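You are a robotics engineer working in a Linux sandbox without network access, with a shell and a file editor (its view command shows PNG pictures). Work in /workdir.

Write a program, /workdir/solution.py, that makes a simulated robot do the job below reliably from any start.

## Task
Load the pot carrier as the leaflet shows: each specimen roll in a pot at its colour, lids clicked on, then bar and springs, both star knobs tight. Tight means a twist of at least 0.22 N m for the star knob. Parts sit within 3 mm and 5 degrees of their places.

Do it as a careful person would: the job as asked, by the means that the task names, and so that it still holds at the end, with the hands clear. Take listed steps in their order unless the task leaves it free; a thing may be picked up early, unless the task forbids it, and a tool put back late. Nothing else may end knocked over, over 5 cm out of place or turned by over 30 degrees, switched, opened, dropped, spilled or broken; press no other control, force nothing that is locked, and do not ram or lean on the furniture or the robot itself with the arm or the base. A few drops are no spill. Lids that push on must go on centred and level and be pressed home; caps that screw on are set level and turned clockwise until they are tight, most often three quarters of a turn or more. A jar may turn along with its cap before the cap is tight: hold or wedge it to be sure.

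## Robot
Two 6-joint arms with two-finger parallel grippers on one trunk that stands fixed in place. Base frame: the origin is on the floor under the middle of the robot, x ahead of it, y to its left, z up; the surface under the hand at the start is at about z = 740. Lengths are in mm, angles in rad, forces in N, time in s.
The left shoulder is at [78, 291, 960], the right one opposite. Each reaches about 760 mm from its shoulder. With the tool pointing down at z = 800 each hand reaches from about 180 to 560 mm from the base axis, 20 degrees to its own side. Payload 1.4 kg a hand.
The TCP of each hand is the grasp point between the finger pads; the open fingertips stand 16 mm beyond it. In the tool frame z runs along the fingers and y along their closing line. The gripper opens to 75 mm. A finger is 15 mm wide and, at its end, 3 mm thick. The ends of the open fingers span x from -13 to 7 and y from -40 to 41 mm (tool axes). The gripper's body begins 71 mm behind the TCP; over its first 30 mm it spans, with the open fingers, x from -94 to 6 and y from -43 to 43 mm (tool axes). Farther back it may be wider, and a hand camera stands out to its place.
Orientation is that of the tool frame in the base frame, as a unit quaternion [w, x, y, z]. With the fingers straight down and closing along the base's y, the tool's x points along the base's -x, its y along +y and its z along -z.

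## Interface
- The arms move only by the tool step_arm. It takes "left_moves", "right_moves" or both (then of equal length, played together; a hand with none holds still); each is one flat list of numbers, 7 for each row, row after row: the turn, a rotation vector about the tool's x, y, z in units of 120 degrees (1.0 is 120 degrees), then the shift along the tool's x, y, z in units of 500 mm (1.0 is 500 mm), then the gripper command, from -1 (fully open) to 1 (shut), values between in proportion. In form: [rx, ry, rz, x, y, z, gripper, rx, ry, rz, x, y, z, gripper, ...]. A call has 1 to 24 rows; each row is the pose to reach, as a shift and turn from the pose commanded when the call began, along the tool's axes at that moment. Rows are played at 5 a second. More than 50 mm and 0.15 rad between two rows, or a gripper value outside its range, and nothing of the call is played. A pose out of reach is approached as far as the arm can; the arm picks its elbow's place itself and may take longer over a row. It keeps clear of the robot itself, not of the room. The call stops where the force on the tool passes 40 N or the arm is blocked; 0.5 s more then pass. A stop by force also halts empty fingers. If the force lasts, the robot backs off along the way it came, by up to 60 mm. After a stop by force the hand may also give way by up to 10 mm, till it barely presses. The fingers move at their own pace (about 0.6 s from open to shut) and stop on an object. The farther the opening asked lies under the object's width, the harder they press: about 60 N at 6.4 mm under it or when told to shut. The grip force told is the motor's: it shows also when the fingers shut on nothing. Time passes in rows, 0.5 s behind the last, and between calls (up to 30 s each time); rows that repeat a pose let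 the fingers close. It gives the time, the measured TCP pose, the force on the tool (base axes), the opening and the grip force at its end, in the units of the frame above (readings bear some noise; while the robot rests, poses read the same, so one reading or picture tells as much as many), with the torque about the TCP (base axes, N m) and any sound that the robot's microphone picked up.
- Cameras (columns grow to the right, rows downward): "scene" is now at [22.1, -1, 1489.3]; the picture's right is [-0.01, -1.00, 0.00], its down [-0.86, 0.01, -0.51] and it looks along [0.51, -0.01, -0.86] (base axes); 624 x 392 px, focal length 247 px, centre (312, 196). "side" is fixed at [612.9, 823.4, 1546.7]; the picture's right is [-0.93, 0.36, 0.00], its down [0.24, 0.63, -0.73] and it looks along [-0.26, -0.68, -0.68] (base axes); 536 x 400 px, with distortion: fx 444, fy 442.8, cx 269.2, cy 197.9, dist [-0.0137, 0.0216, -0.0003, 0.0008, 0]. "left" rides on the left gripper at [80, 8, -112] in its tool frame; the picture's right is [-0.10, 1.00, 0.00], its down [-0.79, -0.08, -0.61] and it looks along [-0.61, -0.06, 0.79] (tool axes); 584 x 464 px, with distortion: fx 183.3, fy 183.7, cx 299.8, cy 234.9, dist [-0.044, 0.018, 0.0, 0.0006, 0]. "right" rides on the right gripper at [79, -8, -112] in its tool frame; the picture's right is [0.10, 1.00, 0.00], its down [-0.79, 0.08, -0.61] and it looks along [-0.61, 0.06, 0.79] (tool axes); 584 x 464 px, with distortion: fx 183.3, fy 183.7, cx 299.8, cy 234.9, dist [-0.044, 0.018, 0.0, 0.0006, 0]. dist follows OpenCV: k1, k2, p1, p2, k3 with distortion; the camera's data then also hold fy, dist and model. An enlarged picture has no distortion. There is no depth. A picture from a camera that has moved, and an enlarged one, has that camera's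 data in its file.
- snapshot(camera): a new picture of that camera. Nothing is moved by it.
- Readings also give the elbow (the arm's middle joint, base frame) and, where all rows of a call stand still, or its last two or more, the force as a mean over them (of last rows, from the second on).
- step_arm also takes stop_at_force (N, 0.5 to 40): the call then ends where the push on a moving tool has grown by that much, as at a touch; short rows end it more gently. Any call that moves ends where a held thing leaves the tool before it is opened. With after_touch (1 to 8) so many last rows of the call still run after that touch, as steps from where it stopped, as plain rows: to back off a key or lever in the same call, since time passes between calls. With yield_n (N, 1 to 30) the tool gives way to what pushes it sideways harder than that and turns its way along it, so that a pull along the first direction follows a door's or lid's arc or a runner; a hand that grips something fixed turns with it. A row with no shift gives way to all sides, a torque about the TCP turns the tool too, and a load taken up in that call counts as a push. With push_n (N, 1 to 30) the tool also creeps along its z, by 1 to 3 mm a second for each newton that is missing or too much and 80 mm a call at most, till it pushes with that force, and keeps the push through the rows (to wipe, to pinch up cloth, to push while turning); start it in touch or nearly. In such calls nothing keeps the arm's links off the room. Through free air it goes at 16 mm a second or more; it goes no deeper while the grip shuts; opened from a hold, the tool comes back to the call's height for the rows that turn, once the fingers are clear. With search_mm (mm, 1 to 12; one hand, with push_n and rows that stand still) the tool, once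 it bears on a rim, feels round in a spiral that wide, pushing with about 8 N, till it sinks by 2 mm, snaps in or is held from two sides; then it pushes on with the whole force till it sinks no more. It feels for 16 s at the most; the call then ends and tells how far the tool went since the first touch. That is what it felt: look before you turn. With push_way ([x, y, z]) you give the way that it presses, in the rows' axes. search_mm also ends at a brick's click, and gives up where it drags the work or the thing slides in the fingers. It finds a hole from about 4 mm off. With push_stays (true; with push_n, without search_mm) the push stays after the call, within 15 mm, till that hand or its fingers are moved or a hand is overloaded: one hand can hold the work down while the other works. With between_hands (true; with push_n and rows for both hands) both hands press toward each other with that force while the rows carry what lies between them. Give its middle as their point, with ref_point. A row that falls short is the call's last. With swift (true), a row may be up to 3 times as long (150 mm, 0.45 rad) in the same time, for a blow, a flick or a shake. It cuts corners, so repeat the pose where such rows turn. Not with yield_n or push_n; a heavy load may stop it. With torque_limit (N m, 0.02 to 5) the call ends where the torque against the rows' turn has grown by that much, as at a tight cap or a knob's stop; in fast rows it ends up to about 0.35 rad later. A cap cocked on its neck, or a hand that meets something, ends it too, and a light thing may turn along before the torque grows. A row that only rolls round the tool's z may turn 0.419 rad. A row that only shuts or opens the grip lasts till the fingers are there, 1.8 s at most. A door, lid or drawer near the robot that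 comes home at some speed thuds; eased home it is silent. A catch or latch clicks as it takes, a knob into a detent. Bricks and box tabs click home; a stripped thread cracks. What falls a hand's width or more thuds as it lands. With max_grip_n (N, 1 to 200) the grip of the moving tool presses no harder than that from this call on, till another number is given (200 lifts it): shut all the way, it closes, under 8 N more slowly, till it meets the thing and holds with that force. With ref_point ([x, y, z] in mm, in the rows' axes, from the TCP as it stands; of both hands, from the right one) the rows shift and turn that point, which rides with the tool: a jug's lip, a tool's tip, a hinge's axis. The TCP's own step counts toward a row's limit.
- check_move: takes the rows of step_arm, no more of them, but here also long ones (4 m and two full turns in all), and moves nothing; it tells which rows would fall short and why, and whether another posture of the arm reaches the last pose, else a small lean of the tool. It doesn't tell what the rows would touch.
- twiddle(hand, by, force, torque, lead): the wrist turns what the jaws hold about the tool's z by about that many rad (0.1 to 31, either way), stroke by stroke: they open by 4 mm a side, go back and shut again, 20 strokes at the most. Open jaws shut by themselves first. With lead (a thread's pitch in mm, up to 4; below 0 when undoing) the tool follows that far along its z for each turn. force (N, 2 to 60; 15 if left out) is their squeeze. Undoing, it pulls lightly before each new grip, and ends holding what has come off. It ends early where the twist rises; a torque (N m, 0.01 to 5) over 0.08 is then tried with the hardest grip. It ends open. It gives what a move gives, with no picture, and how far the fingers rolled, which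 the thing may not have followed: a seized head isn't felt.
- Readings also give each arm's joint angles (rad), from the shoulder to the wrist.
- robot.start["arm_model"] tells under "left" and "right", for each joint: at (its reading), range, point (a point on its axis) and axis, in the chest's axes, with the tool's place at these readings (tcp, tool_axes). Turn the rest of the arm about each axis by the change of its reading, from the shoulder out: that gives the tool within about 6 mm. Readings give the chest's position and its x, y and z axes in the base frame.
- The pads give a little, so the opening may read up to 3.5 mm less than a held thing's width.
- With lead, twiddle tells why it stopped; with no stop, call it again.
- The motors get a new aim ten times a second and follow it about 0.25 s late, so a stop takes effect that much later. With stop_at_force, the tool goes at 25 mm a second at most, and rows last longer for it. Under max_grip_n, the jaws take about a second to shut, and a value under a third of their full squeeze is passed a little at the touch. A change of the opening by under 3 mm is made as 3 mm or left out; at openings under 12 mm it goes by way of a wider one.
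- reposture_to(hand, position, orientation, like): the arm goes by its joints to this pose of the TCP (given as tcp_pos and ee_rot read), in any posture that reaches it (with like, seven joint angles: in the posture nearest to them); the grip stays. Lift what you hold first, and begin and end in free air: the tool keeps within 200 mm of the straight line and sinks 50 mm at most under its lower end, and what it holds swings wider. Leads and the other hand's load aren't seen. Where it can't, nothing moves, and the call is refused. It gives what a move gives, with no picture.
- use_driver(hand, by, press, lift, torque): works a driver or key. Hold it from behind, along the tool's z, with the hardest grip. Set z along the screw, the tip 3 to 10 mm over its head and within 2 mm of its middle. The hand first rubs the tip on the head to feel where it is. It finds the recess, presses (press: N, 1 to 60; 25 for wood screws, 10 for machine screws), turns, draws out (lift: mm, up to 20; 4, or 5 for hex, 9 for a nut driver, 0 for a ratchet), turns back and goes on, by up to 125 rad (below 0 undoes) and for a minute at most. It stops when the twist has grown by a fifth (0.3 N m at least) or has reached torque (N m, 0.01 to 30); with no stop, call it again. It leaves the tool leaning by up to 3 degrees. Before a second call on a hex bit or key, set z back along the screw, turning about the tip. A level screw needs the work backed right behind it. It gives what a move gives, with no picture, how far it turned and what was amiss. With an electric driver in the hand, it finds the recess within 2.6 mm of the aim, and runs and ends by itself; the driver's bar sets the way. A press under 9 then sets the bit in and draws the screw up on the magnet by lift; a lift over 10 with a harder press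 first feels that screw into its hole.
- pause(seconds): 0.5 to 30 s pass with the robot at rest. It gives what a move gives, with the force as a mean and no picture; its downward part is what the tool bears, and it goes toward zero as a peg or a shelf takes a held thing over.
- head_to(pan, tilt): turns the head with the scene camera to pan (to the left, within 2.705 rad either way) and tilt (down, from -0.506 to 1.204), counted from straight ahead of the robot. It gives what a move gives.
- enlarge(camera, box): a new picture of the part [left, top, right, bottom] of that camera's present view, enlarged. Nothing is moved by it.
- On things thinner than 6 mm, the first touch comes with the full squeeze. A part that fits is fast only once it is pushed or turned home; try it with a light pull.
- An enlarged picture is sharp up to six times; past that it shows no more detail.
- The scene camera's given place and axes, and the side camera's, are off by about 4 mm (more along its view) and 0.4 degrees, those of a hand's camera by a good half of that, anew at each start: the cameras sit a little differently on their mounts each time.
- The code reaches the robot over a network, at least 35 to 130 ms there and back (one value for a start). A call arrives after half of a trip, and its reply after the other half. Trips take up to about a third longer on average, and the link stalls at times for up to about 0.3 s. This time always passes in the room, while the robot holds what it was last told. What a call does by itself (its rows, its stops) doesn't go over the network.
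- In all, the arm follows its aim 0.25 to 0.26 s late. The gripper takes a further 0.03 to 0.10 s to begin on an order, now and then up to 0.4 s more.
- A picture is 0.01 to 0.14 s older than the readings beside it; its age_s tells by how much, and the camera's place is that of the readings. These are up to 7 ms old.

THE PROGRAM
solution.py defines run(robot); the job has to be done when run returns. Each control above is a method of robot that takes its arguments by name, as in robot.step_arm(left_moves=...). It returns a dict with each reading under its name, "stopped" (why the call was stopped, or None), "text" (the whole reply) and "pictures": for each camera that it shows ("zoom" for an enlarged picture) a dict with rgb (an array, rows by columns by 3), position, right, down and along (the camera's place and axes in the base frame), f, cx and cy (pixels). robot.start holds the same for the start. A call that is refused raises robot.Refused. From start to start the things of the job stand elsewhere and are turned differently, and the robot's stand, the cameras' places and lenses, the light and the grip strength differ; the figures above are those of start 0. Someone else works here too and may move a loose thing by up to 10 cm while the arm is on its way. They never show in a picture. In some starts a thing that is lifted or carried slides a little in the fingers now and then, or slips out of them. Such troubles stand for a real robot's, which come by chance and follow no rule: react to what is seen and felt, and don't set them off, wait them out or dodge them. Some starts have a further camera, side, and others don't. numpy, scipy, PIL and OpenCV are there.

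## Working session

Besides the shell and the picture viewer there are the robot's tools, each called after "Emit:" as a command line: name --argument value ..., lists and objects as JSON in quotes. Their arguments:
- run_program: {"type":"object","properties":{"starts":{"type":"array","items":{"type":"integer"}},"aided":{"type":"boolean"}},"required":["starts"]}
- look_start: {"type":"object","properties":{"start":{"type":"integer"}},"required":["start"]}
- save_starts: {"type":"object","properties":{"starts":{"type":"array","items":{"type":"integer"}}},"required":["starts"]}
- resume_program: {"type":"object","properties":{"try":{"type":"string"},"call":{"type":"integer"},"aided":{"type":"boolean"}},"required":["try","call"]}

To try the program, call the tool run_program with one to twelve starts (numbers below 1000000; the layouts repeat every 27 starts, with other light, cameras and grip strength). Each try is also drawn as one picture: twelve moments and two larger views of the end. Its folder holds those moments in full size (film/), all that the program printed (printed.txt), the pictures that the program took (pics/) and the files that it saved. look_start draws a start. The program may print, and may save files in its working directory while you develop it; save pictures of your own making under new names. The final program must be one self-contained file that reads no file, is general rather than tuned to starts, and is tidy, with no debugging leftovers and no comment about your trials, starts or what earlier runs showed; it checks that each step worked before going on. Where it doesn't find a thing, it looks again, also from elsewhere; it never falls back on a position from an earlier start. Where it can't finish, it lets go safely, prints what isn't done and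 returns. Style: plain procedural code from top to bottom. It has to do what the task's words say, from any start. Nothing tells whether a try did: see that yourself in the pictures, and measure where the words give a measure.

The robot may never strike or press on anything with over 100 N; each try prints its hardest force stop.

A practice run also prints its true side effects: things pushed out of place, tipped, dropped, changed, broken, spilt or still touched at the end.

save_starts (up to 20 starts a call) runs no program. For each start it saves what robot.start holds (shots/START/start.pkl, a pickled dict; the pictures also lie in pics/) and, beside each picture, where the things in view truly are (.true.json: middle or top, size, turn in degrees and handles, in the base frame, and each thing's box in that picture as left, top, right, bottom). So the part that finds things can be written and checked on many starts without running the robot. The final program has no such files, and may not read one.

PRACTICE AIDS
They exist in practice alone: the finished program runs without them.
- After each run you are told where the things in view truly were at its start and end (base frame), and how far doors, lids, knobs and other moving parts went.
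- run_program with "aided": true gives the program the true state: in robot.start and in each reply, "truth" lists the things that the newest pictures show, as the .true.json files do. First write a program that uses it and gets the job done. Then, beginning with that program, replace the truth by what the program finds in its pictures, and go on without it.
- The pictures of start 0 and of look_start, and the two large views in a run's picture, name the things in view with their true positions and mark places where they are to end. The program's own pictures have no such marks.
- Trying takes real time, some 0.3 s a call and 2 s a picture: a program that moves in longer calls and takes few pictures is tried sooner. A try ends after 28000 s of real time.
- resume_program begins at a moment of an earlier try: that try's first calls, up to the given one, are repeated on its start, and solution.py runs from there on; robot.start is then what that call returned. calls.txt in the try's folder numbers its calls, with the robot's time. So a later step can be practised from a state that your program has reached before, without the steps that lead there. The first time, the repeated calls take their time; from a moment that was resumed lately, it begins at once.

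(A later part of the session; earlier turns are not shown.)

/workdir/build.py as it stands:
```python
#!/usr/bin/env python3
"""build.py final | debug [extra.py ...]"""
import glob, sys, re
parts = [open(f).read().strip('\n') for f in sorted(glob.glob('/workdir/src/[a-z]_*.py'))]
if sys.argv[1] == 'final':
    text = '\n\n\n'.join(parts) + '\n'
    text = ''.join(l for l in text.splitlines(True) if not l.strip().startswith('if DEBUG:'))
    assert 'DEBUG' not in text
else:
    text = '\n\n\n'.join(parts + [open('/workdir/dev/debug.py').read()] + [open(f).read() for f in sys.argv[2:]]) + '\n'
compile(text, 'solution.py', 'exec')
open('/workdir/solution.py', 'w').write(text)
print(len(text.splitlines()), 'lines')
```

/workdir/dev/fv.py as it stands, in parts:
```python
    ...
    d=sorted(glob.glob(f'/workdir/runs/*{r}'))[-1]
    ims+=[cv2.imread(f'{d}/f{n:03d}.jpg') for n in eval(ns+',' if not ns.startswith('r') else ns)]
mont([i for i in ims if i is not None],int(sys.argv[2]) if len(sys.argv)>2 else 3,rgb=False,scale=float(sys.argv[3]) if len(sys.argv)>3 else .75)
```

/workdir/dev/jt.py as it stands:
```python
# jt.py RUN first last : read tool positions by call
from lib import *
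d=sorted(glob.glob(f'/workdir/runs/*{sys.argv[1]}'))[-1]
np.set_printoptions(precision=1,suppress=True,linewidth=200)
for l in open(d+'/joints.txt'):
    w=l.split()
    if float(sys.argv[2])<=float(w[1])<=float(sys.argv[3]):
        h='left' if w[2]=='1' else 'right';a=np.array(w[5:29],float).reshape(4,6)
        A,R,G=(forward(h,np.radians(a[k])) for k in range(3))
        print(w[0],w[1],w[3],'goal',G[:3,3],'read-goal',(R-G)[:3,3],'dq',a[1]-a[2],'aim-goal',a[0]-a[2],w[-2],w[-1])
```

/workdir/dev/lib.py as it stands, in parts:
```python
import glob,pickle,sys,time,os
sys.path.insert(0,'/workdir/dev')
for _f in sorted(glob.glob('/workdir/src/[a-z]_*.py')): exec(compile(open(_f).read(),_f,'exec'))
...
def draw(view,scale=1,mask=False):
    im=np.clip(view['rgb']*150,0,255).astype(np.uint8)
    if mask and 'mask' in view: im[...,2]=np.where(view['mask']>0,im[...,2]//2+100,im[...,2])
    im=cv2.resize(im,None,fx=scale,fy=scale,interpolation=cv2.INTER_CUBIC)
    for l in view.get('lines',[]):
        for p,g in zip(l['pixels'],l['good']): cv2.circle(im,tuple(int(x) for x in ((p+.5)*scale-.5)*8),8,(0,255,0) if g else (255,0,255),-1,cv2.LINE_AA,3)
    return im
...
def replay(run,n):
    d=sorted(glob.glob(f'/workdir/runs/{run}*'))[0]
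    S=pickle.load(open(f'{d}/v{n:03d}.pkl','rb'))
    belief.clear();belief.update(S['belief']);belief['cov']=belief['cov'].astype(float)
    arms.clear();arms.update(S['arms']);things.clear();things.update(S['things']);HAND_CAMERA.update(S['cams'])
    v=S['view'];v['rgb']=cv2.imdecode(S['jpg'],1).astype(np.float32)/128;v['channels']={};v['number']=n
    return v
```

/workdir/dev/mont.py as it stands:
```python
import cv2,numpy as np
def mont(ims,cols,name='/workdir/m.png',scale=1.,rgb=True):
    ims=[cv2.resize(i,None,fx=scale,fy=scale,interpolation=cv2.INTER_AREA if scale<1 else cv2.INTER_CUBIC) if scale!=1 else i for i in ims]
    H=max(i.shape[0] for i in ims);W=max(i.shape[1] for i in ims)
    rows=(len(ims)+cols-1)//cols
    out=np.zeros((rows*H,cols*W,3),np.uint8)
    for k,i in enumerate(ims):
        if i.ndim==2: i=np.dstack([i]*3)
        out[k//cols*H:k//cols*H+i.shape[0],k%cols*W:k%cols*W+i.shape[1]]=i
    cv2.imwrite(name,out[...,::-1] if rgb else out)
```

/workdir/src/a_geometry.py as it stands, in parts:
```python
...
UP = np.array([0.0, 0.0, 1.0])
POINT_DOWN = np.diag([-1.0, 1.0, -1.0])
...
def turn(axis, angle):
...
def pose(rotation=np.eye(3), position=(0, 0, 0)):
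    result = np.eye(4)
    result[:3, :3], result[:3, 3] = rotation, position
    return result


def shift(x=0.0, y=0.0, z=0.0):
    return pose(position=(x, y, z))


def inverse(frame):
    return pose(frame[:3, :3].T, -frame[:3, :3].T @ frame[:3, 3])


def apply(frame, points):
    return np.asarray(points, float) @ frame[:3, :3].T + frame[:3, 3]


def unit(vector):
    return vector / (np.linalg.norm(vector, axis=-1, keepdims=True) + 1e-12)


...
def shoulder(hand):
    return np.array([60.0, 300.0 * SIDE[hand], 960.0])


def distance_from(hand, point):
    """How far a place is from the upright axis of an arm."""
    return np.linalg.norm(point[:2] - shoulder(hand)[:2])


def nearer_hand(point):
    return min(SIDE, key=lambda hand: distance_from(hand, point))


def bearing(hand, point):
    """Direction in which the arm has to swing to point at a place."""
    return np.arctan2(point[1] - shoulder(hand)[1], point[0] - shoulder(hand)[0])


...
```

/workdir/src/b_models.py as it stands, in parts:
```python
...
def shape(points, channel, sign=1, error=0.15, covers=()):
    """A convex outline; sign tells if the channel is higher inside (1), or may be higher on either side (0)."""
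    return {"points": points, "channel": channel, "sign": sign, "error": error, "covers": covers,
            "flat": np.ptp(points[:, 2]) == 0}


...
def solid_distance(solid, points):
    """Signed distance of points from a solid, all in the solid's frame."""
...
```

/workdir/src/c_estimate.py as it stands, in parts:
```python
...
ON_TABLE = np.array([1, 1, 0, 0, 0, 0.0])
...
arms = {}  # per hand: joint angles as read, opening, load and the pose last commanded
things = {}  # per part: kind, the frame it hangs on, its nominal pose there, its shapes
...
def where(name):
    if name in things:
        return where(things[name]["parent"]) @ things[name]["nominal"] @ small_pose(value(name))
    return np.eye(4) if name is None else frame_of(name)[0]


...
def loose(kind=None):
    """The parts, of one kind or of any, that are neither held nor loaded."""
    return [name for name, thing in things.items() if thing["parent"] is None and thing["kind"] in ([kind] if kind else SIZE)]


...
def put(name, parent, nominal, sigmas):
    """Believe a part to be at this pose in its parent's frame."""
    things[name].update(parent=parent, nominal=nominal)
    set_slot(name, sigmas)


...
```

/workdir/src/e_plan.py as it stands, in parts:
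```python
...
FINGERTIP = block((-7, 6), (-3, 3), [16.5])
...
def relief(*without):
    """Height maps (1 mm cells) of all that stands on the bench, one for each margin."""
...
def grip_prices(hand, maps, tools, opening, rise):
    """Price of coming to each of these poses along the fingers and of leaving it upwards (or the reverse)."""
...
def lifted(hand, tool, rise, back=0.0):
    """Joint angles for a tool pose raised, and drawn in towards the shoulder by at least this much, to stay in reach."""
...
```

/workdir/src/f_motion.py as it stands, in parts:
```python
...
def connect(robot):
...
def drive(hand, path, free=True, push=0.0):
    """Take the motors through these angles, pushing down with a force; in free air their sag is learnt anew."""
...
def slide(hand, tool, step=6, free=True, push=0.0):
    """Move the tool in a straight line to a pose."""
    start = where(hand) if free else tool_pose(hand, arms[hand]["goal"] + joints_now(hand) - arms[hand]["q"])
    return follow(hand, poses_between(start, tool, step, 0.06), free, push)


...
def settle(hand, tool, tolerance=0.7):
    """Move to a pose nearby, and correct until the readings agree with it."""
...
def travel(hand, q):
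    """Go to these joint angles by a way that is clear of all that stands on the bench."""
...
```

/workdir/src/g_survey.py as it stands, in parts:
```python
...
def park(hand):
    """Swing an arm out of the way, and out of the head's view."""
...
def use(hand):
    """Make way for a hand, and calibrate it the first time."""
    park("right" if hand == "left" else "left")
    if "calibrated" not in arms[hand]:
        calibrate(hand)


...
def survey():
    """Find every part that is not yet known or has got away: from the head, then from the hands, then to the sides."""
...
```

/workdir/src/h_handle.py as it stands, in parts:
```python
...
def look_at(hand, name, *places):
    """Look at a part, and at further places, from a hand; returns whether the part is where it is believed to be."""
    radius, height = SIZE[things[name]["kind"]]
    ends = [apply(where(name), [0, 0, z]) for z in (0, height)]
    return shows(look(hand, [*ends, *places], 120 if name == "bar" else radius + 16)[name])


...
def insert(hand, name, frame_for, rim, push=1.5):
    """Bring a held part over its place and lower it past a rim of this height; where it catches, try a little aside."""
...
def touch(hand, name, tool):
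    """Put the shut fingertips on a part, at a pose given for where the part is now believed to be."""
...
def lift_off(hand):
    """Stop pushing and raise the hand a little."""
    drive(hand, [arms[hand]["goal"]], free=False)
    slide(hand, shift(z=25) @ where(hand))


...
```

```bash
cd /workdir; cat > dev/exp8.py <<'E'
KEEP = False
def run(robot):
    connect(robot); survey()
    name = min(loose('lid'), key=lambda n: abs(distance_from(nearer_hand(where(n)[:3, 3]), where(n)[:3, 3]) - 600) + 1000 * (solid_distance(things['carrier']['solids'][-1], apply(inverse(where('carrier')), where(n)[:3, 3])) < 70))
    h = nearer_hand(where(name)[:3, 3]); home = where(name)[:3, 3]
    for tilt, roll, push in [(45, 0, 3), (45, 45, 3), (45, 90, 3), (45, -90, 3), (45, -45, 3), (45, 90, 6), (45, 0, 6), (45, 90, 1.5), (45, 0, 1.5), (30, 0, 3), (30, 90, 3), (55, 90, 3), (55, 70, 3), (45, 110, 3)]:
        try:
            p = where(name)[:3, 3]; inward = np.r_[unit((shoulder(h) - p)[:2]), 0]
            way = 20 * inward * (1 if (p - home) @ inward < 8 else -1)
            rotation = turn(2, bearing(h, p)) @ turn(1, -np.radians(tilt)) @ POINT_DOWN @ turn(2, np.radians(roll))
            share = np.exp(-2 * (FINGERTIP - FINGERTIP.mean(0)) @ rotation[2])
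            tool = pose(rotation, p + 16 * UP - rotation @ (share @ FINGERTIP / share.sum()))
            price = grip_prices(h, relief(name), [shift(z=3) @ tool], 0, 20)[0]
            if price > 8: print('skip', tilt, roll); continue
            touch(h, name, tool); p = where(name)[:3, 3]; t0 = where(h)
            slide(h, shift(*way) @ where(h), 5, free=False, push=push); t1 = where(h)
            lift_off(h); put(name, None, shift(*0.5 * way) @ where(name), ON_TABLE * 12); ok = look_at(h, name)
            print(tilt, roll, push, 'in' if way @ inward > 0 else 'out', 'hand', round((t1 - t0)[:3, 3] @ unit(way), 1), round((t1 - t0)[2, 3], 1), 'lid', round((where(name)[:3, 3] - p) @ unit(way), 1), ok)
        except RuntimeError as e: print('err', e); survey()
    park(h)
E
./build.py debug dev/exp8.py
```

```text
2264 lines
```

Emit:
run_program --starts '[131,113,127]'

```text
start 131: the program ran to its end; ended at 367 s after 267 calls; force stops 0; side effects: none; picture: runs/020_start131/film.png
truly, at the start (base frame, mm): small test pot middle [180.0, 653.0, 780.0], turned 101.0 degrees; red specimen roll middle [166.0, 457.0, 772.0], turned -97.0 degrees; small test pot middle [191.0, 539.0, 780.0], turned -79.0 degrees; yellow specimen roll middle [127.0, 494.0, 772.0], turned -132.0 degrees; small test pot middle [309.0, 751.0, 780.0], turned 173.0 degrees; green specimen roll middle [284.0, 522.0, 772.0], turned 22.0 degrees; small test pot middle [428.0, 550.0, 780.0], turned 138.0 degrees; blue specimen roll middle [83.0, 564.0, 772.0], turned 169.0 degrees; clamp bar middle [375.0, 255.0, 747.0], turned -39.0 degrees; clamp spring middle [547.0, 59.0, 750.0], turned -121.0 degrees; clamp spring middle [628.0, 58.0, 750.0], turned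 31.0 degrees; test pot lid middle [566.0, 192.0, 748.0], turned 5.0 degrees; test pot lid middle [706.0, 94.0, 748.0], turned 48.0 degrees; test pot lid middle [759.0, 354.0, 748.0], turned 174.0 degrees; test pot lid middle [742.0, 191.0, 748.0], turned 91.0 degrees; star knob middle [624.0, 128.0, 752.0], turned -128.0 degrees
truly, at the end (base frame, mm): small test pot middle [180.0, 653.0, 780.0], turned 101.0 degrees; red specimen roll middle [166.0, 457.0, 772.0], turned -97.0 degrees; small test pot middle [191.0, 539.0, 780.0], turned -79.0 degrees; yellow specimen roll middle [127.0, 494.0, 772.0], turned -132.0 degrees; small test pot middle [309.0, 751.0, 780.0], turned 173.0 degrees; green specimen roll middle [284.0, 522.0, 772.0], turned 22.0 degrees; small test pot middle [428.0, 550.0, 780.0], turned 138.0 degrees; blue specimen roll middle [83.0, 564.0, 772.0], turned 169.0 degrees; clamp bar middle [375.0, 255.0, 747.0], turned -39.0 degrees; clamp spring middle [547.0, 59.0, 750.0], turned -121.0 degrees; clamp spring middle [628.0, 58.0, 750.0], turned 31.0 degrees; test pot lid middle [566.0, 192.0, 748.0], turned 5.0 degrees; test pot lid middle [703.0, 97.0, 748.0], turned 50.0 degrees; test pot lid middle [759.0, 354.0, 748.0], turned 174.0 degrees; test pot lid middle [742.0, 191.0, 748.0], turned 91.0 degrees; star knob middle [624.0, 128.0, 752.0], turned -128.0 degrees
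45 0 3 in hand 19.7 -0.2 lid -0.8 True
45 45 3 in hand 17.6 -0.3 lid 15.1 True
45 90 3 out hand 19.5 -0.5 lid 20.6 True
45 -90 3 in hand 19.4 -0.3 lid 18.5 True
45 -45 3 out hand 16.6 -0.2 lid 19.7 True
45 90 6 in hand 16.8 -1.2 lid 4.2 True
skip 45 0
45 90 1.5 in hand 19.3 0.6 lid 14.8 True
45 0 1.5 out hand 10.9 -0.4 lid 8.1 True
skip 30 0
skip 30 90
err something seems to have moved: lid 1
55 70 3 in hand 20.0 -0.5 lid 18.7 True
45 110 3 out hand 18.4 -1.2 lid 18.7 True

start 113: the program ran to its end; ended at 210 s after 154 calls; force stops 0; side effects: none; picture: runs/020_start113/film.png
truly, at the start (base frame, mm): small test pot middle [537.0, 333.0, 780.0], turned -142.0 degrees; red specimen roll middle [381.0, 254.0, 772.0], turned -14.0 degrees; small test pot middle [410.0, 177.0, 780.0], turned -79.0 degrees; yellow specimen roll middle [524.0, 427.0, 772.0], turned -137.0 degrees; small test pot middle [561.0, 251.0, 780.0], turned -40.0 degrees; green specimen roll middle [541.0, 175.0, 772.0], turned 103.0 degrees; small test pot middle [747.0, 165.0, 780.0], turned -90.0 degrees; blue specimen roll middle [482.0, 222.0, 772.0], turned -178.0 degrees; clamp bar middle [427.0, -67.0, 747.0], turned -89.0 degrees; clamp spring middle [481.0, -260.0, 750.0], turned 134.0 degrees; clamp spring middle [371.0, -410.0, 750.0], turned -113.0 degrees; test pot lid middle [667.0, -212.0, 748.0], turned 99.0 degrees; test pot lid middle [576.0, -380.0, 748.0], turned 30.0 degrees; test pot lid middle [749.0, -198.0, 748.0], turned -179.0 degrees; test pot lid middle [640.0, -474.0, 748.0], turned 16.0 degrees; star knob middle [479.0, -347.0, 752.0], turned 37.0 degrees
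truly, at the end (base frame, mm): small test pot middle [537.0, 333.0, 780.0], turned -142.0 degrees; red specimen roll middle [381.0, 254.0, 772.0], turned -14.0 degrees; small test pot middle [410.0, 177.0, 780.0], turned -79.0 degrees; yellow specimen roll middle [524.0, 427.0, 772.0], turned -137.0 degrees; small test pot middle [561.0, 251.0, 780.0], turned -40.0 degrees; green specimen roll middle [541.0, 175.0, 772.0], turned 103.0 degrees; small test pot middle [747.0, 165.0, 780.0], turned -90.0 degrees; blue specimen roll middle [482.0, 222.0, 772.0], turned -178.0 degrees; clamp bar middle [427.0, -67.0, 747.0], turned -89.0 degrees; clamp spring middle [481.0, -260.0, 750.0], turned 134.0 degrees; clamp spring middle [371.0, -410.0, 750.0], turned -113.0 degrees; test pot lid middle [667.0, -212.0, 748.0], turned 99.0 degrees; test pot lid middle [576.0, -380.0, 748.0], turned 30.0 degrees; test pot lid middle [749.0, -198.0, 748.0], turned -179.0 degrees; test pot lid middle [630.0, -471.0, 748.0], turned 17.0 degrees; star knob middle [479.0, -347.0, 752.0], turned 37.0 degrees
45 0 3 in hand 19.0 -0.3 lid 17.9 True
skip 45 45
skip 45 90
skip 45 -90
45 -45 3 out hand 17.6 -1.3 lid 18.1 True
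skip 45 90
45 0 6 in hand 20.2 -1.4 lid 12.1 True
skip 45 90
45 0 1.5 out hand 19.4 0.5 lid 17.8 True
30 0 3 in hand 17.6 0.4 lid 17.2 True
skip 30 90
skip 55 90
skip 55 70
skip 45 110

start 127: the program ran to its end; ended at 178 s after 140 calls; force stops 0; side effects: none; picture: runs/020_start127/film.png
truly, at the start (base frame, mm): small test pot middle [539.0, 262.0, 780.0], turned -116.0 degrees; red specimen roll middle [358.0, 176.0, 772.0], turned -30.0 degrees; small test pot middle [430.0, 193.0, 780.0], turned -84.0 degrees; yellow specimen roll middle [382.0, 332.0, 772.0], turned -90.0 degrees; small test pot middle [608.0, 342.0, 780.0], turned 162.0 degrees; green specimen roll middle [348.0, 54.0, 772.0], turned -80.0 degrees; small test pot middle [625.0, 185.0, 780.0], turned 69.0 degrees; blue specimen roll middle [506.0, 179.0, 772.0], turned -120.0 degrees; clamp bar middle [447.0, -55.0, 747.0], turned 97.0 degrees; clamp spring middle [403.0, -270.0, 750.0], turned -124.0 degrees; clamp spring middle [432.0, -362.0, 750.0], turned -104.0 degrees; test pot lid middle [537.0, -264.0, 748.0], turned -122.0 degrees; test pot lid middle [655.0, -494.0, 748.0], turned -76.0 degrees; test pot lid middle [622.0, -213.0, 748.0], turned -102.0 degrees; test pot lid middle [757.0, -344.0, 748.0], turned -84.0 degrees; star knob middle [373.0, -346.0, 752.0], turned -113.0 degrees
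truly, at the end (base frame, mm): small test pot middle [539.0, 262.0, 780.0], turned -116.0 degrees; red specimen roll middle [358.0, 176.0, 772.0], turned -30.0 degrees; small test pot middle [430.0, 193.0, 780.0], turned -84.0 degrees; yellow specimen roll middle [382.0, 332.0, 772.0], turned -90.0 degrees; small test pot middle [608.0, 342.0, 780.0], turned 162.0 degrees; green specimen roll middle [348.0, 54.0, 772.0], turned -80.0 degrees; small test pot middle [625.0, 185.0, 780.0], turned 69.0 degrees; blue specimen roll middle [506.0, 179.0, 772.0], turned -120.0 degrees; clamp bar middle [447.0, -55.0, 747.0], turned 97.0 degrees; clamp spring middle [403.0, -270.0, 750.0], turned -124.0 degrees; clamp spring middle [432.0, -362.0, 750.0], turned -104.0 degrees; test pot lid middle [537.0, -264.0, 748.0], turned -122.0 degrees; test pot lid middle [649.0, -491.0, 748.0], turned -76.0 degrees; test pot lid middle [622.0, -213.0, 748.0], turned -102.0 degrees; test pot lid middle [757.0, -344.0, 748.0], turned -84.0 degrees; star knob middle [373.0, -346.0, 752.0], turned -113.0 degrees
45 0 3 in hand 19.3 -0.1 lid 8.8 True
skip 45 45
skip 45 90
skip 45 -90
skip 45 -45
skip 45 90
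45 0 6 in hand 18.3 -1.4 lid 8.6 True
skip 45 90
45 0 1.5 out hand 18.4 0.3 lid 14.9 True
30 0 3 in hand 27.5 -7.9 lid 6.2 True
skip 30 90
skip 55 90
skip 55 70
skip 45 110
```

```bash
cd /workdir; cat > dev/exp8.py <<'E'
KEEP = False
def run(robot):
    connect(robot); survey()
    name = max(loose('lid'), key=lambda n: distance_from('right', where(n)[:3, 3]))
    h = 'right'; home = where(name)[:3, 3]
    def stroke(tilt, roll, push, step, way, off):
        p = where(name)[:3, 3]
        rotation = turn(2, bearing(h, p)) @ turn(1, -np.radians(tilt)) @ POINT_DOWN @ turn(2, np.radians(roll))
        share = np.exp(-2 * (FINGERTIP - FINGERTIP.mean(0)) @ rotation[2])
        tool = pose(rotation, p + 16 * UP + off * unit(way) - rotation @ (share @ FINGERTIP / share.sum()))
        if grip_prices(h, relief(name), [shift(z=3) @ tool], 0, 20)[0] > 9: return 'skip'
        offset = tool[:3, 3] - p
        tool_for = lambda height: pose(tool[:3, :3], where(name)[:3, 3] + offset + height * UP)
        use(h); arms[h]['asked'] = 0; travel(h, lifted(h, tool_for(25), 0)); look_at(h, name); slide(h, tool_for(5)); settle(h, tool_for(5), 2)
        slide(h, tool_for(-1), 3, free=False); drive(h, [arms[h]['goal']], free=False, push=max(push, 1.5))
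        p = where(name)[:3, 3]; t0 = where(h)
        r = slide(h, shift(*way) @ where(h), step, free=False, push=push); t1 = where(h)
        lift_off(h); put(name, None, shift(*0.6 * way) @ where(name), ON_TABLE * 14); ok = look_at(h, name)
        return '%.0f/%.0f%s' % ((where(name)[:3, 3] - p) @ unit(way), (t1 - t0)[:3, 3] @ unit(way), '' if ok else '?')
    inward = np.r_[unit((shoulder(h) - home)[:2]), 0]
    for tilt, roll, push, step, off in [(45, r, 2.5, 5, -5) for r in (0, 45, 90, -45, -90)] + [(60, 90, 2.5, 5, -5), (60, -90, 2.5, 5, -5), (60, 45, 2.5, 5, -5), (45, 0, 1, 5, -5), (45, 0, 2.5, 15, -5), (45, 0, 2.5, 2, -5), (45, 90, 5, 5, -5), (45, 90, 5, 15, -5), (45, 90, 1, 5, -5), (45, 90, 2.5, 5, 10), (45, 0, 2.5, 5, -15)]:
        try:
            back = (where(name)[:3, 3] - home) @ inward
            if back > 25: stroke(45, 90, 2.5, 5, home - where(name)[:3, 3], -5)
            print((tilt, roll, push, step, off), stroke(tilt, roll, push, step, 30 * inward, off), end='; ')
        except RuntimeError as e: print('err', e); survey()
    park(h)
E
./build.py debug dev/exp8.py
```

```text
2271 lines
```

Emit:
run_program --starts '[124,119,132]'

```text
start 124: the program ran to its end; ended at 493 s after 350 calls; force stops 0; side effects: none; picture: runs/021_start124/film.png
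truly, at the start (base frame, mm): small test pot middle [322.0, 164.0, 780.0], turned 148.0 degrees; red specimen roll middle [426.0, 181.0, 772.0], turned -160.0 degrees; small test pot middle [511.0, 169.0, 780.0], turned -88.0 degrees; yellow specimen roll middle [440.0, 349.0, 772.0], turned -120.0 degrees; small test pot middle [486.0, 256.0, 780.0], turned -133.0 degrees; green specimen roll middle [418.0, 122.0, 772.0], turned 43.0 degrees; small test pot middle [569.0, 257.0, 780.0], turned 141.0 degrees; blue specimen roll middle [377.0, 351.0, 772.0], turned 154.0 degrees; clamp bar middle [357.0, -133.0, 747.0], turned -82.0 degrees; clamp spring middle [348.0, -405.0, 750.0], turned -170.0 degrees; clamp spring middle [309.0, -449.0, 750.0], turned 164.0 degrees; test pot lid middle [470.0, -313.0, 748.0], turned -80.0 degrees; test pot lid middle [541.0, -423.0, 748.0], turned -93.0 degrees; test pot lid middle [608.0, -339.0, 748.0], turned -153.0 degrees; test pot lid middle [699.0, -412.0, 748.0], turned 110.0 degrees; star knob middle [365.0, -355.0, 752.0], turned -167.0 degrees
truly, at the end (base frame, mm): small test pot middle [322.0, 164.0, 780.0], turned 148.0 degrees; red specimen roll middle [426.0, 181.0, 772.0], turned -160.0 degrees; small test pot middle [511.0, 169.0, 780.0], turned -88.0 degrees; yellow specimen roll middle [440.0, 349.0, 772.0], turned -120.0 degrees; small test pot middle [486.0, 256.0, 780.0], turned -133.0 degrees; green specimen roll middle [418.0, 122.0, 772.0], turned 43.0 degrees; small test pot middle [569.0, 257.0, 780.0], turned 141.0 degrees; blue specimen roll middle [377.0, 351.0, 772.0], turned 154.0 degrees; clamp bar middle [357.0, -133.0, 747.0], turned -82.0 degrees; clamp spring middle [348.0,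 -405.0, 750.0], turned -170.0 degrees; clamp spring middle [309.0, -449.0, 750.0], turned 164.0 degrees; test pot lid middle [470.0, -313.0, 748.0], turned -80.0 degrees; test pot lid middle [541.0, -423.0, 748.0], turned -93.0 degrees; test pot lid middle [608.0, -339.0, 748.0], turned -153.0 degrees; test pot lid middle [690.0, -410.0, 748.0], turned 112.0 degrees; star knob middle [365.0, -355.0, 752.0], turned -167.0 degrees
(45, 0, 2.5, 5, -5) 19/28; (45, 45, 2.5, 5, -5) 1/28; (45, 90, 2.5, 5, -5) 28/29; (45, -45, 2.5, 5, -5) 6/29; (45, -90, 2.5, 5, -5) 25/27; (60, 90, 2.5, 5, -5) 29/29; (60, -90, 2.5, 5, -5) 27/29; (60, 45, 2.5, 5, -5) 29/29; (45, 0, 1, 5, -5) 6/31; (45, 0, 2.5, 15, -5) -0/26; (45, 0, 2.5, 2, -5) -0/29; (45, 90, 5, 5, -5) 2/30; (45, 90, 5, 15, -5) 9/29; (45, 90, 1, 5, -5) 24/28; (45, 90, 2.5, 5, 10) 28/28; (45, 0, 2.5, 5, -15) 10/33;

start 119: the program ran to its end; ended at 353 s after 222 calls; force stops 0; side effects: none; picture: runs/021_start119/film.png
truly, at the start (base frame, mm): small test pot middle [548.0, 110.0, 780.0], turned -11.0 degrees; red specimen roll middle [397.0, 110.0, 772.0], turned -107.0 degrees; small test pot middle [516.0, 205.0, 780.0], turned -21.0 degrees; yellow specimen roll middle [490.0, 364.0, 772.0], turned 28.0 degrees; small test pot middle [776.0, 211.0, 780.0], turned -126.0 degrees; green specimen roll middle [359.0, -28.0, 772.0], turned 95.0 degrees; small test pot middle [636.0, -14.0, 780.0], turned -76.0 degrees; blue specimen roll middle [361.0, 181.0, 772.0], turned -134.0 degrees; clamp bar middle [474.0, -83.0, 747.0], turned -88.0 degrees; clamp spring middle [387.0, -407.0, 750.0], turned -140.0 degrees; clamp spring middle [350.0, -470.0, 750.0], turned 25.0 degrees; test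 pot lid middle [460.0, -319.0, 748.0], turned -90.0 degrees; test pot lid middle [565.0, -472.0, 748.0], turned 33.0 degrees; test pot lid middle [624.0, -316.0, 748.0], turned 101.0 degrees; test pot lid middle [711.0, -410.0, 748.0], turned -5.0 degrees; star knob middle [344.0, -282.0, 752.0], turned 99.0 degrees
truly, at the end (base frame, mm): small test pot middle [548.0, 110.0, 780.0], turned -11.0 degrees; red specimen roll middle [397.0, 110.0, 772.0], turned -107.0 degrees; small test pot middle [516.0, 205.0, 780.0], turned -21.0 degrees; yellow specimen roll middle [490.0, 364.0, 772.0], turned 28.0 degrees; small test pot middle [776.0, 211.0, 780.0], turned -126.0 degrees; green specimen roll middle [359.0, -28.0, 772.0], turned 95.0 degrees; small test pot middle [636.0, -14.0, 780.0], turned -76.0 degrees; blue specimen roll middle [361.0, 181.0, 772.0], turned -134.0 degrees; clamp bar middle [474.0, -83.0, 747.0], turned -88.0 degrees; clamp spring middle [387.0, -407.0, 750.0], turned -140.0 degrees; clamp spring middle [350.0, -470.0, 750.0], turned 25.0 degrees; test pot lid middle [460.0, -319.0, 748.0], turned -90.0 degrees; test pot lid middle [565.0, -472.0, 748.0], turned 33.0 degrees; test pot lid middle [624.0, -316.0, 748.0], turned 101.0 degrees; test pot lid middle [670.0, -400.0, 748.0], turned -11.0 degrees; star knob middle [344.0, -282.0, 752.0], turned 99.0 degrees
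(45, 0, 2.5, 5, -5) 18/28?; (45, 45, 2.5, 5, -5) 62/28; (45, 90, 2.5, 5, -5) skip; (45, -45, 2.5, 5, -5) 28/29; (45, -90, 2.5, 5, -5) 28/29; (60, 90, 2.5, 5, -5) skip; (60, -90, 2.5, 5, -5) 28/30; (60, 45, 2.5, 5, -5) 26/28; (45, 0, 1, 5, -5) 7/29; (45, 0, 2.5, 15, -5) 14/28; (45, 0, 2.5, 2, -5) -39/26; (45, 90, 5, 5, -5) 29/29; (45, 90, 5, 15, -5) skip; (45, 90, 1, 5, -5) skip; (45, 90, 2.5, 5, 10) skip; (45, 0, 2.5, 5, -15) 11/27;

start 132: the program ran to its end; ended at 252 s after 161 calls; force stops 0; side effects: none; picture: runs/021_start132/film.png
truly, at the start (base frame, mm): small test pot middle [388.0, 320.0, 780.0], turned -169.0 degrees; red specimen roll middle [291.0, 235.0, 772.0], turned -135.0 degrees; small test pot middle [543.0, 172.0, 780.0], turned -83.0 degrees; yellow specimen roll middle [411.0, 387.0, 772.0], turned -43.0 degrees; small test pot middle [440.0, 230.0, 780.0], turned 72.0 degrees; green specimen roll middle [352.0, 138.0, 772.0], turned -41.0 degrees; small test pot middle [583.0, 262.0, 780.0], turned 171.0 degrees; blue specimen roll middle [357.0, 220.0, 772.0], turned 176.0 degrees; clamp bar middle [336.0, -84.0, 747.0], turned -84.0 degrees; clamp spring middle [267.0, -257.0, 750.0], turned 87.0 degrees; clamp spring middle [302.0, -450.0, 750.0], turned -129.0 degrees; test pot lid middle [428.0, -262.0, 748.0], turned -71.0 degrees; test pot lid middle [440.0, -464.0, 748.0], turned 62.0 degrees; test pot lid middle [664.0, -304.0, 748.0], turned -144.0 degrees; test pot lid middle [554.0, -474.0, 748.0], turned -154.0 degrees; star knob middle [460.0, -387.0, 752.0], turned -73.0 degrees
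truly, at the end (base frame, mm): small test pot middle [388.0, 320.0, 780.0], turned -169.0 degrees; red specimen roll middle [291.0, 235.0, 772.0], turned -135.0 degrees; small test pot middle [543.0, 172.0, 780.0], turned -83.0 degrees; yellow specimen roll middle [411.0, 387.0, 772.0], turned -43.0 degrees; small test pot middle [440.0, 230.0, 780.0], turned 72.0 degrees; green specimen roll middle [352.0, 138.0, 772.0], turned -41.0 degrees; small test pot middle [583.0, 262.0, 780.0], turned 171.0 degrees; blue specimen roll middle [357.0, 220.0, 772.0], turned 176.0 degrees; clamp bar middle [336.0, -84.0, 747.0], turned -84.0 degrees; clamp spring middle [267.0, -257.0, 750.0], turned 87.0 degrees; clamp spring middle [302.0, -450.0, 750.0], turned -129.0 degrees; test pot lid middle [428.0, -262.0, 748.0], turned -71.0 degrees; test pot lid middle [440.0, -464.0, 748.0], turned 62.0 degrees; test pot lid middle [590.0, -303.0, 748.0], turned -144.0 degrees; test pot lid middle [554.0, -474.0, 748.0], turned -154.0 degrees; star knob middle [460.0, -387.0, 752.0], turned -73.0 degrees
(45, 0, 2.5, 5, -5) -1/29; (45, 45, 2.5, 5, -5) skip; (45, 90, 2.5, 5, -5) 2/28; (45, -45, 2.5, 5, -5) 1/30; (45, -90, 2.5, 5, -5) 28/29; (60, 90, 2.5, 5, -5) skip; (60, -90, 2.5, 5, -5) skip; (60, 45, 2.5, 5, -5) skip; (45, 0, 1, 5, -5) 10/29; (45, 0, 2.5, 15, -5) -0/30; (45, 0, 2.5, 2, -5) 8/29; (45, 90, 5, 5, -5) skip; (45, 90, 5, 15, -5) skip; (45, 90, 1, 5, -5) skip; (45, 90, 2.5, 5, 10) skip; (45, 0, 2.5, 5, -15) 25/29;
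```

```bash
cd /workdir
for s in 115; do grep -v "settle" runs/019_start$s/log.txt | awk '/checkpoint load_pot-36/{f=1} f' | head -24 | cut -c1-260; done; python3 dev/jt.py 019_start115 223 262 | cut -c1-200
```

```text
checkpoint load_pot-36 222.8 cpu 27 rss 293
fetch pot 2 [500.08 856.39 780.  ] 0 19.34 left [ 0. 65.] (array([529.57, 147.8 , 740.  ]), array([0., 0., 1.]))
   way 12.52 [[380.0, 450.0, 848.0], [382.0, 450.0, 1020.0], [480.0, 816.0, 1020.0], [478.0, 817.0, 881.0]]
   look 74 {}
   head 76 {'pot 2': (0.16, 0.4)}
   call 164 t 240.5 left 14 {} F [1.4, -2.2, 7.4] M [-1.53, 1.38, 0.69] w 60.3 0.0 stopped in row 11 (left hand): the arm was blocked (hand on something outside); the commanded pose is now the measured one []
   look 78 {}
   call 167 t 246.4 left 24 {} F [-0.3, -2.5, 8.2] M [-1.96, 1.65, 0.56] w 60.3 0.0 stopped in row 24 (left hand): the arm was blocked (hand on something outside); the commanded pose is now the measured one []
   call 168 t 252.3 left 24 {} F [-0.8, -0.6, -0.4] M [0.04, -0.03, -0.01] w 60.3 0.0 stopped in row 24 (left hand): the arm was blocked (hand on something outside); the commanded pose is now the measured one []
   call 169 t 258.2 left 24 {} F [-0.5, -0.2, 0.0] M [0.07, -0.07, 0.02] w 60.3 0.1 stopped in row 24 (left hand): the arm was blocked (hand on something outside); the commanded pose is now the measured one []
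   call 170 t 264.1 left 24 {} F [-1.0, -0.8, -0.1] M [0.04, 0.02, 0.03] w 60.3 0.1 stopped in row 24 (left hand): the arm was blocked (hand on something outside); the commanded pose is now the measured one []
   call 171 t 269.9 left 24 {} F [0.0, -0.1, 0.1] M [0.02, -0.03, 0.0] w 60.3 0.0 stopped in row 24 (left hand): the arm was blocked (hand on something outside); the commanded pose is now the measured one []
   call 172 t 275.8 left 24 {} F [-0.4, -0.5, 0.6] M [0.06, 0.01, -0.02] w 60.3 0.0 stopped in row 24 (left hand): the arm was blocked (hand on something outside); the commanded pose is now the measured one []
   call 173 t 281.7 left 24 {} F [-0.3, -1.1, -0.2] M [0.05, -0.01, -0.02] w 60.3 0.1 stopped in row 24 (left hand): the arm was blocked (hand on something outside); the commanded pose is now the measured one []
   call 174 t 287.6 left 24 {} F [-0.8, -0.1, 1.2] M [-0.09, 0.1, 0.02] w 60.3 0.1 stopped in row 24 (left hand): the arm was blocked (hand on something outside); the commanded pose is now the measured one []
MISHAP the fingers did not get round the pot 2 287.6 {'call': 96, 'pic': 78}
   way 48.75 [[513.0, 863.0, 1008.0], [513.0, 863.0, 1008.0], [-54.0, 495.0, 1019.0], [-54.0, 495.0, 1019.0]]
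   call 176 t 296.2 left 17 {} F [0.5, 0.4, 0.9] M [-0.01, -0.02, -0.02] w 60.3 0.1 None ['left hand out of reach, approached as far as the arm can: row 13 (row 13: joint 4 at its end (1 is at the shoulder); short by 8.0 mm and 0.035 rad)']
MISHAP the left arm was stopped on its way 296.2 {'call': 98, 'pic': 78}
  found pot 2 (array([469.87, 869.29, 763.  ]), 90) [498.95 857.1  780.  ]
   way 0.46 [[-55.0, 516.0, 1025.0], [-55.0, 516.0, 1025.0], [386.0, 675.0, 909.0], [386.0, 675.0, 909.0]]
   way 0.46 [[388.0, 679.0, 910.0], [388.0, 679.0, 910.0], [325.0, 720.0, 910.0], [325.0, 720.0, 910.0]]
  found pot 2 (array([468.97, 870.38, 763.  ]), 90) [469.87 869.29 763.  ]
fetch pot 2 [468.97 870.38 763.  ] 90 inf None None False
157 230.5 24 goal [474.2 816.4 889.6] read-goal [ -40.2 -262.8  144.5] dq [-15.  -36.3   7.7  56.1 -12.  -21.7] aim-goal [-15.1 -36.1   7.6  56.1 -12.  -21.6] glide come_over
158 235.9 24 goal [474.2 816.4 889.6] read-goal [ 8.6 16.1 85.7] dq [ 0.1 -3.8 -6.9  3.1  0.8  0.1] aim-goal [ 0.2 -0.7 -3.8  5.  -0.2 -0.2] glide come_over
159 237.4 5 goal [474.2 816.4 889.6] read-goal [ 9.1 13.8 87.8] dq [-0.4 -4.9 -3.9 -0.5  2.1 -0.6] aim-goal [ 0.2  0.2  0.1  0.1 -0.2 -0.2] glide come_over
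164 240.5 14 goal [474.7 818.2 821. ] read-goal [  7.4   8.1 162.9] dq [ -1.3 -14.1  -3.5   7.1   4.4  -1.8] aim-goal [ 0.6  3.6  2.3  0.5 -1.7  0.5] follow come_over
167 246.4 24 goal [474.7 818.2 821. ] read-goal [ 16.1  17.8 170.7] dq [ -1.  -12.1  -6.1   4.4   3.2  -1.8] aim-goal [ 0.1 -2.3  0.4  0.3  0.5 -0.1] follow settle
168 252.3 24 goal [474.7 818.2 821. ] read-goal [ 29.1  37.5 188.2] dq [  0.   -7.9  -5.8 -12.7   0.1  -1. ] aim-goal [ 0.1 -2.6  0.6 -0.   0.4 -0.1] follow settle
169 258.2 24 goal [474.7 818.2 821. ] read-goal [ 24.7  33.2 191.7] dq [  0.1  -9.3  -1.5 -18.2   0.1  -0.2] aim-goal [ 0.2 -3.5  1.4 -4.3  0.  -0.1] follow settle
```

```bash
cd /workdir; head -30 runs/019_start115/log.txt | cut -c1-200; ls runs/019_start115/c*.png; python3 - <<'E'
import sys;sys.path.insert(0,'/workdir/dev')
from lib import *
d='/workdir/runs/019_start115'
ims=[cv2.imread(sorted(glob.glob(d+'/c0*.png'))[1])]+[cv2.imread(d+f'/f{n:03d}.jpg') for n in (73,74,76)]
ims+=[draw({'rgb':replay('019_start115',n)['rgb']})[...,::-1] for n in (8,9)]
mont([cv2.resize(i,(584,int(i.shape[0]*584/i.shape[1]))) for i in ims],3,rgb=False,scale=.75)
E
```

```text
  found red roll False None
  found yellow roll False None
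  found blue roll False None
  found pot 3 False None
  found pot 4 False None
   way 0.51 [[-54.0, 495.0, 1019.0], [-54.0, 495.0, 1019.0], [271.0, 452.0, 1009.0], [271.0, 452.0, 1009.0]]
   look 16 {'green roll': (1.0, 0.79), 'pot 1': (1.0, 1.0), 'pot 2': (1.0, 0.0), 'spring 2': (0.86, 1.0)}
   way 0.47 [[281.0, 444.0, 1006.0], [281.0, 444.0, 1006.0], [336.0, 376.0, 945.0], [336.0, 376.0, 945.0]]
   look 20 {'green roll': (0.51, 0.89), 'pot 1': (1.0, 1.0), 'pot 2': (1.0, 0.25), 'spring 2': (0.85, 1.0)}
   way 0.47 [[341.0, 378.0, 938.0], [341.0, 378.0, 938.0], [368.0, 358.0, 925.0], [368.0, 358.0, 925.0]]
   look 24 {'green roll': (1.0, 0.86), 'pot 1': (1.0, 1.0), 'spring 2': (1.0, 1.0)}
  calibrated left [-1.18  1.84  0.9  -3.55 -0.68  3.47] [ 0.42 -0.47  4.28 -0.01 -0.   -0.  ] [-10.53  11.94  10.14]
   way 0.46 [[369.0, 356.0, 922.0], [369.0, 356.0, 922.0], [66.0, 548.0, 911.0], [66.0, 548.0, 911.0]]
  found red roll (array([160.61, 548.82, 771.5 ]), 0) None
  found yellow roll (array([-17.58, 588.68, 771.5 ]), 0) None
  found blue roll (array([ 83.59, 589.47, 771.5 ]), 0) None
  found pot 3 (array([ 59.78, 683.95, 780.  ]), 0) None
  found pot 4 (array([180.55, 663.93, 780.  ]), 0) None
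fetch pot 4 [180.55 663.93 780.  ] 0 0.29 left [ 0. 15.] False
   way 0.44 [[60.0, 550.0, 910.0], [60.0, 550.0, 910.0], [184.0, 648.0, 863.0], [184.0, 648.0, 863.0]]
   look 30 {'pot 4': (1.0, 0.97)}
   head 32 {}
   look 34 {'pot 4': (1.0, 0.96)}
   settle 1 1.55
   look 36 {'pot 4': (1.0, 0.95)}
   settle 0 0.92
   call 52 t 78.6 left 6 {'max_grip_n': 45} F [-0.8, -1.3, -0.1] M [0.03, -0.01, 0.02] w 45.5 44.7 None []
   yaw -48 0.18
   low way [84, 84, 84, 95, 117, 145, 145, 132, 118, 118, 114, 114, 114, 114, 105, 96, 84, 84, 102, 114, 116, 116]
   look 38 {'pot 4': (0.75, 0.84)}
runs/019_start115/c014.png
runs/019_start115/c028.png
runs/019_start115/c085.png
runs/019_start115/c089.png
runs/019_start115/c096.png
runs/019_start115/c103.png
runs/019_start115/c110.png
runs/019_start115/c117.png
runs/019_start115/c124.png
```

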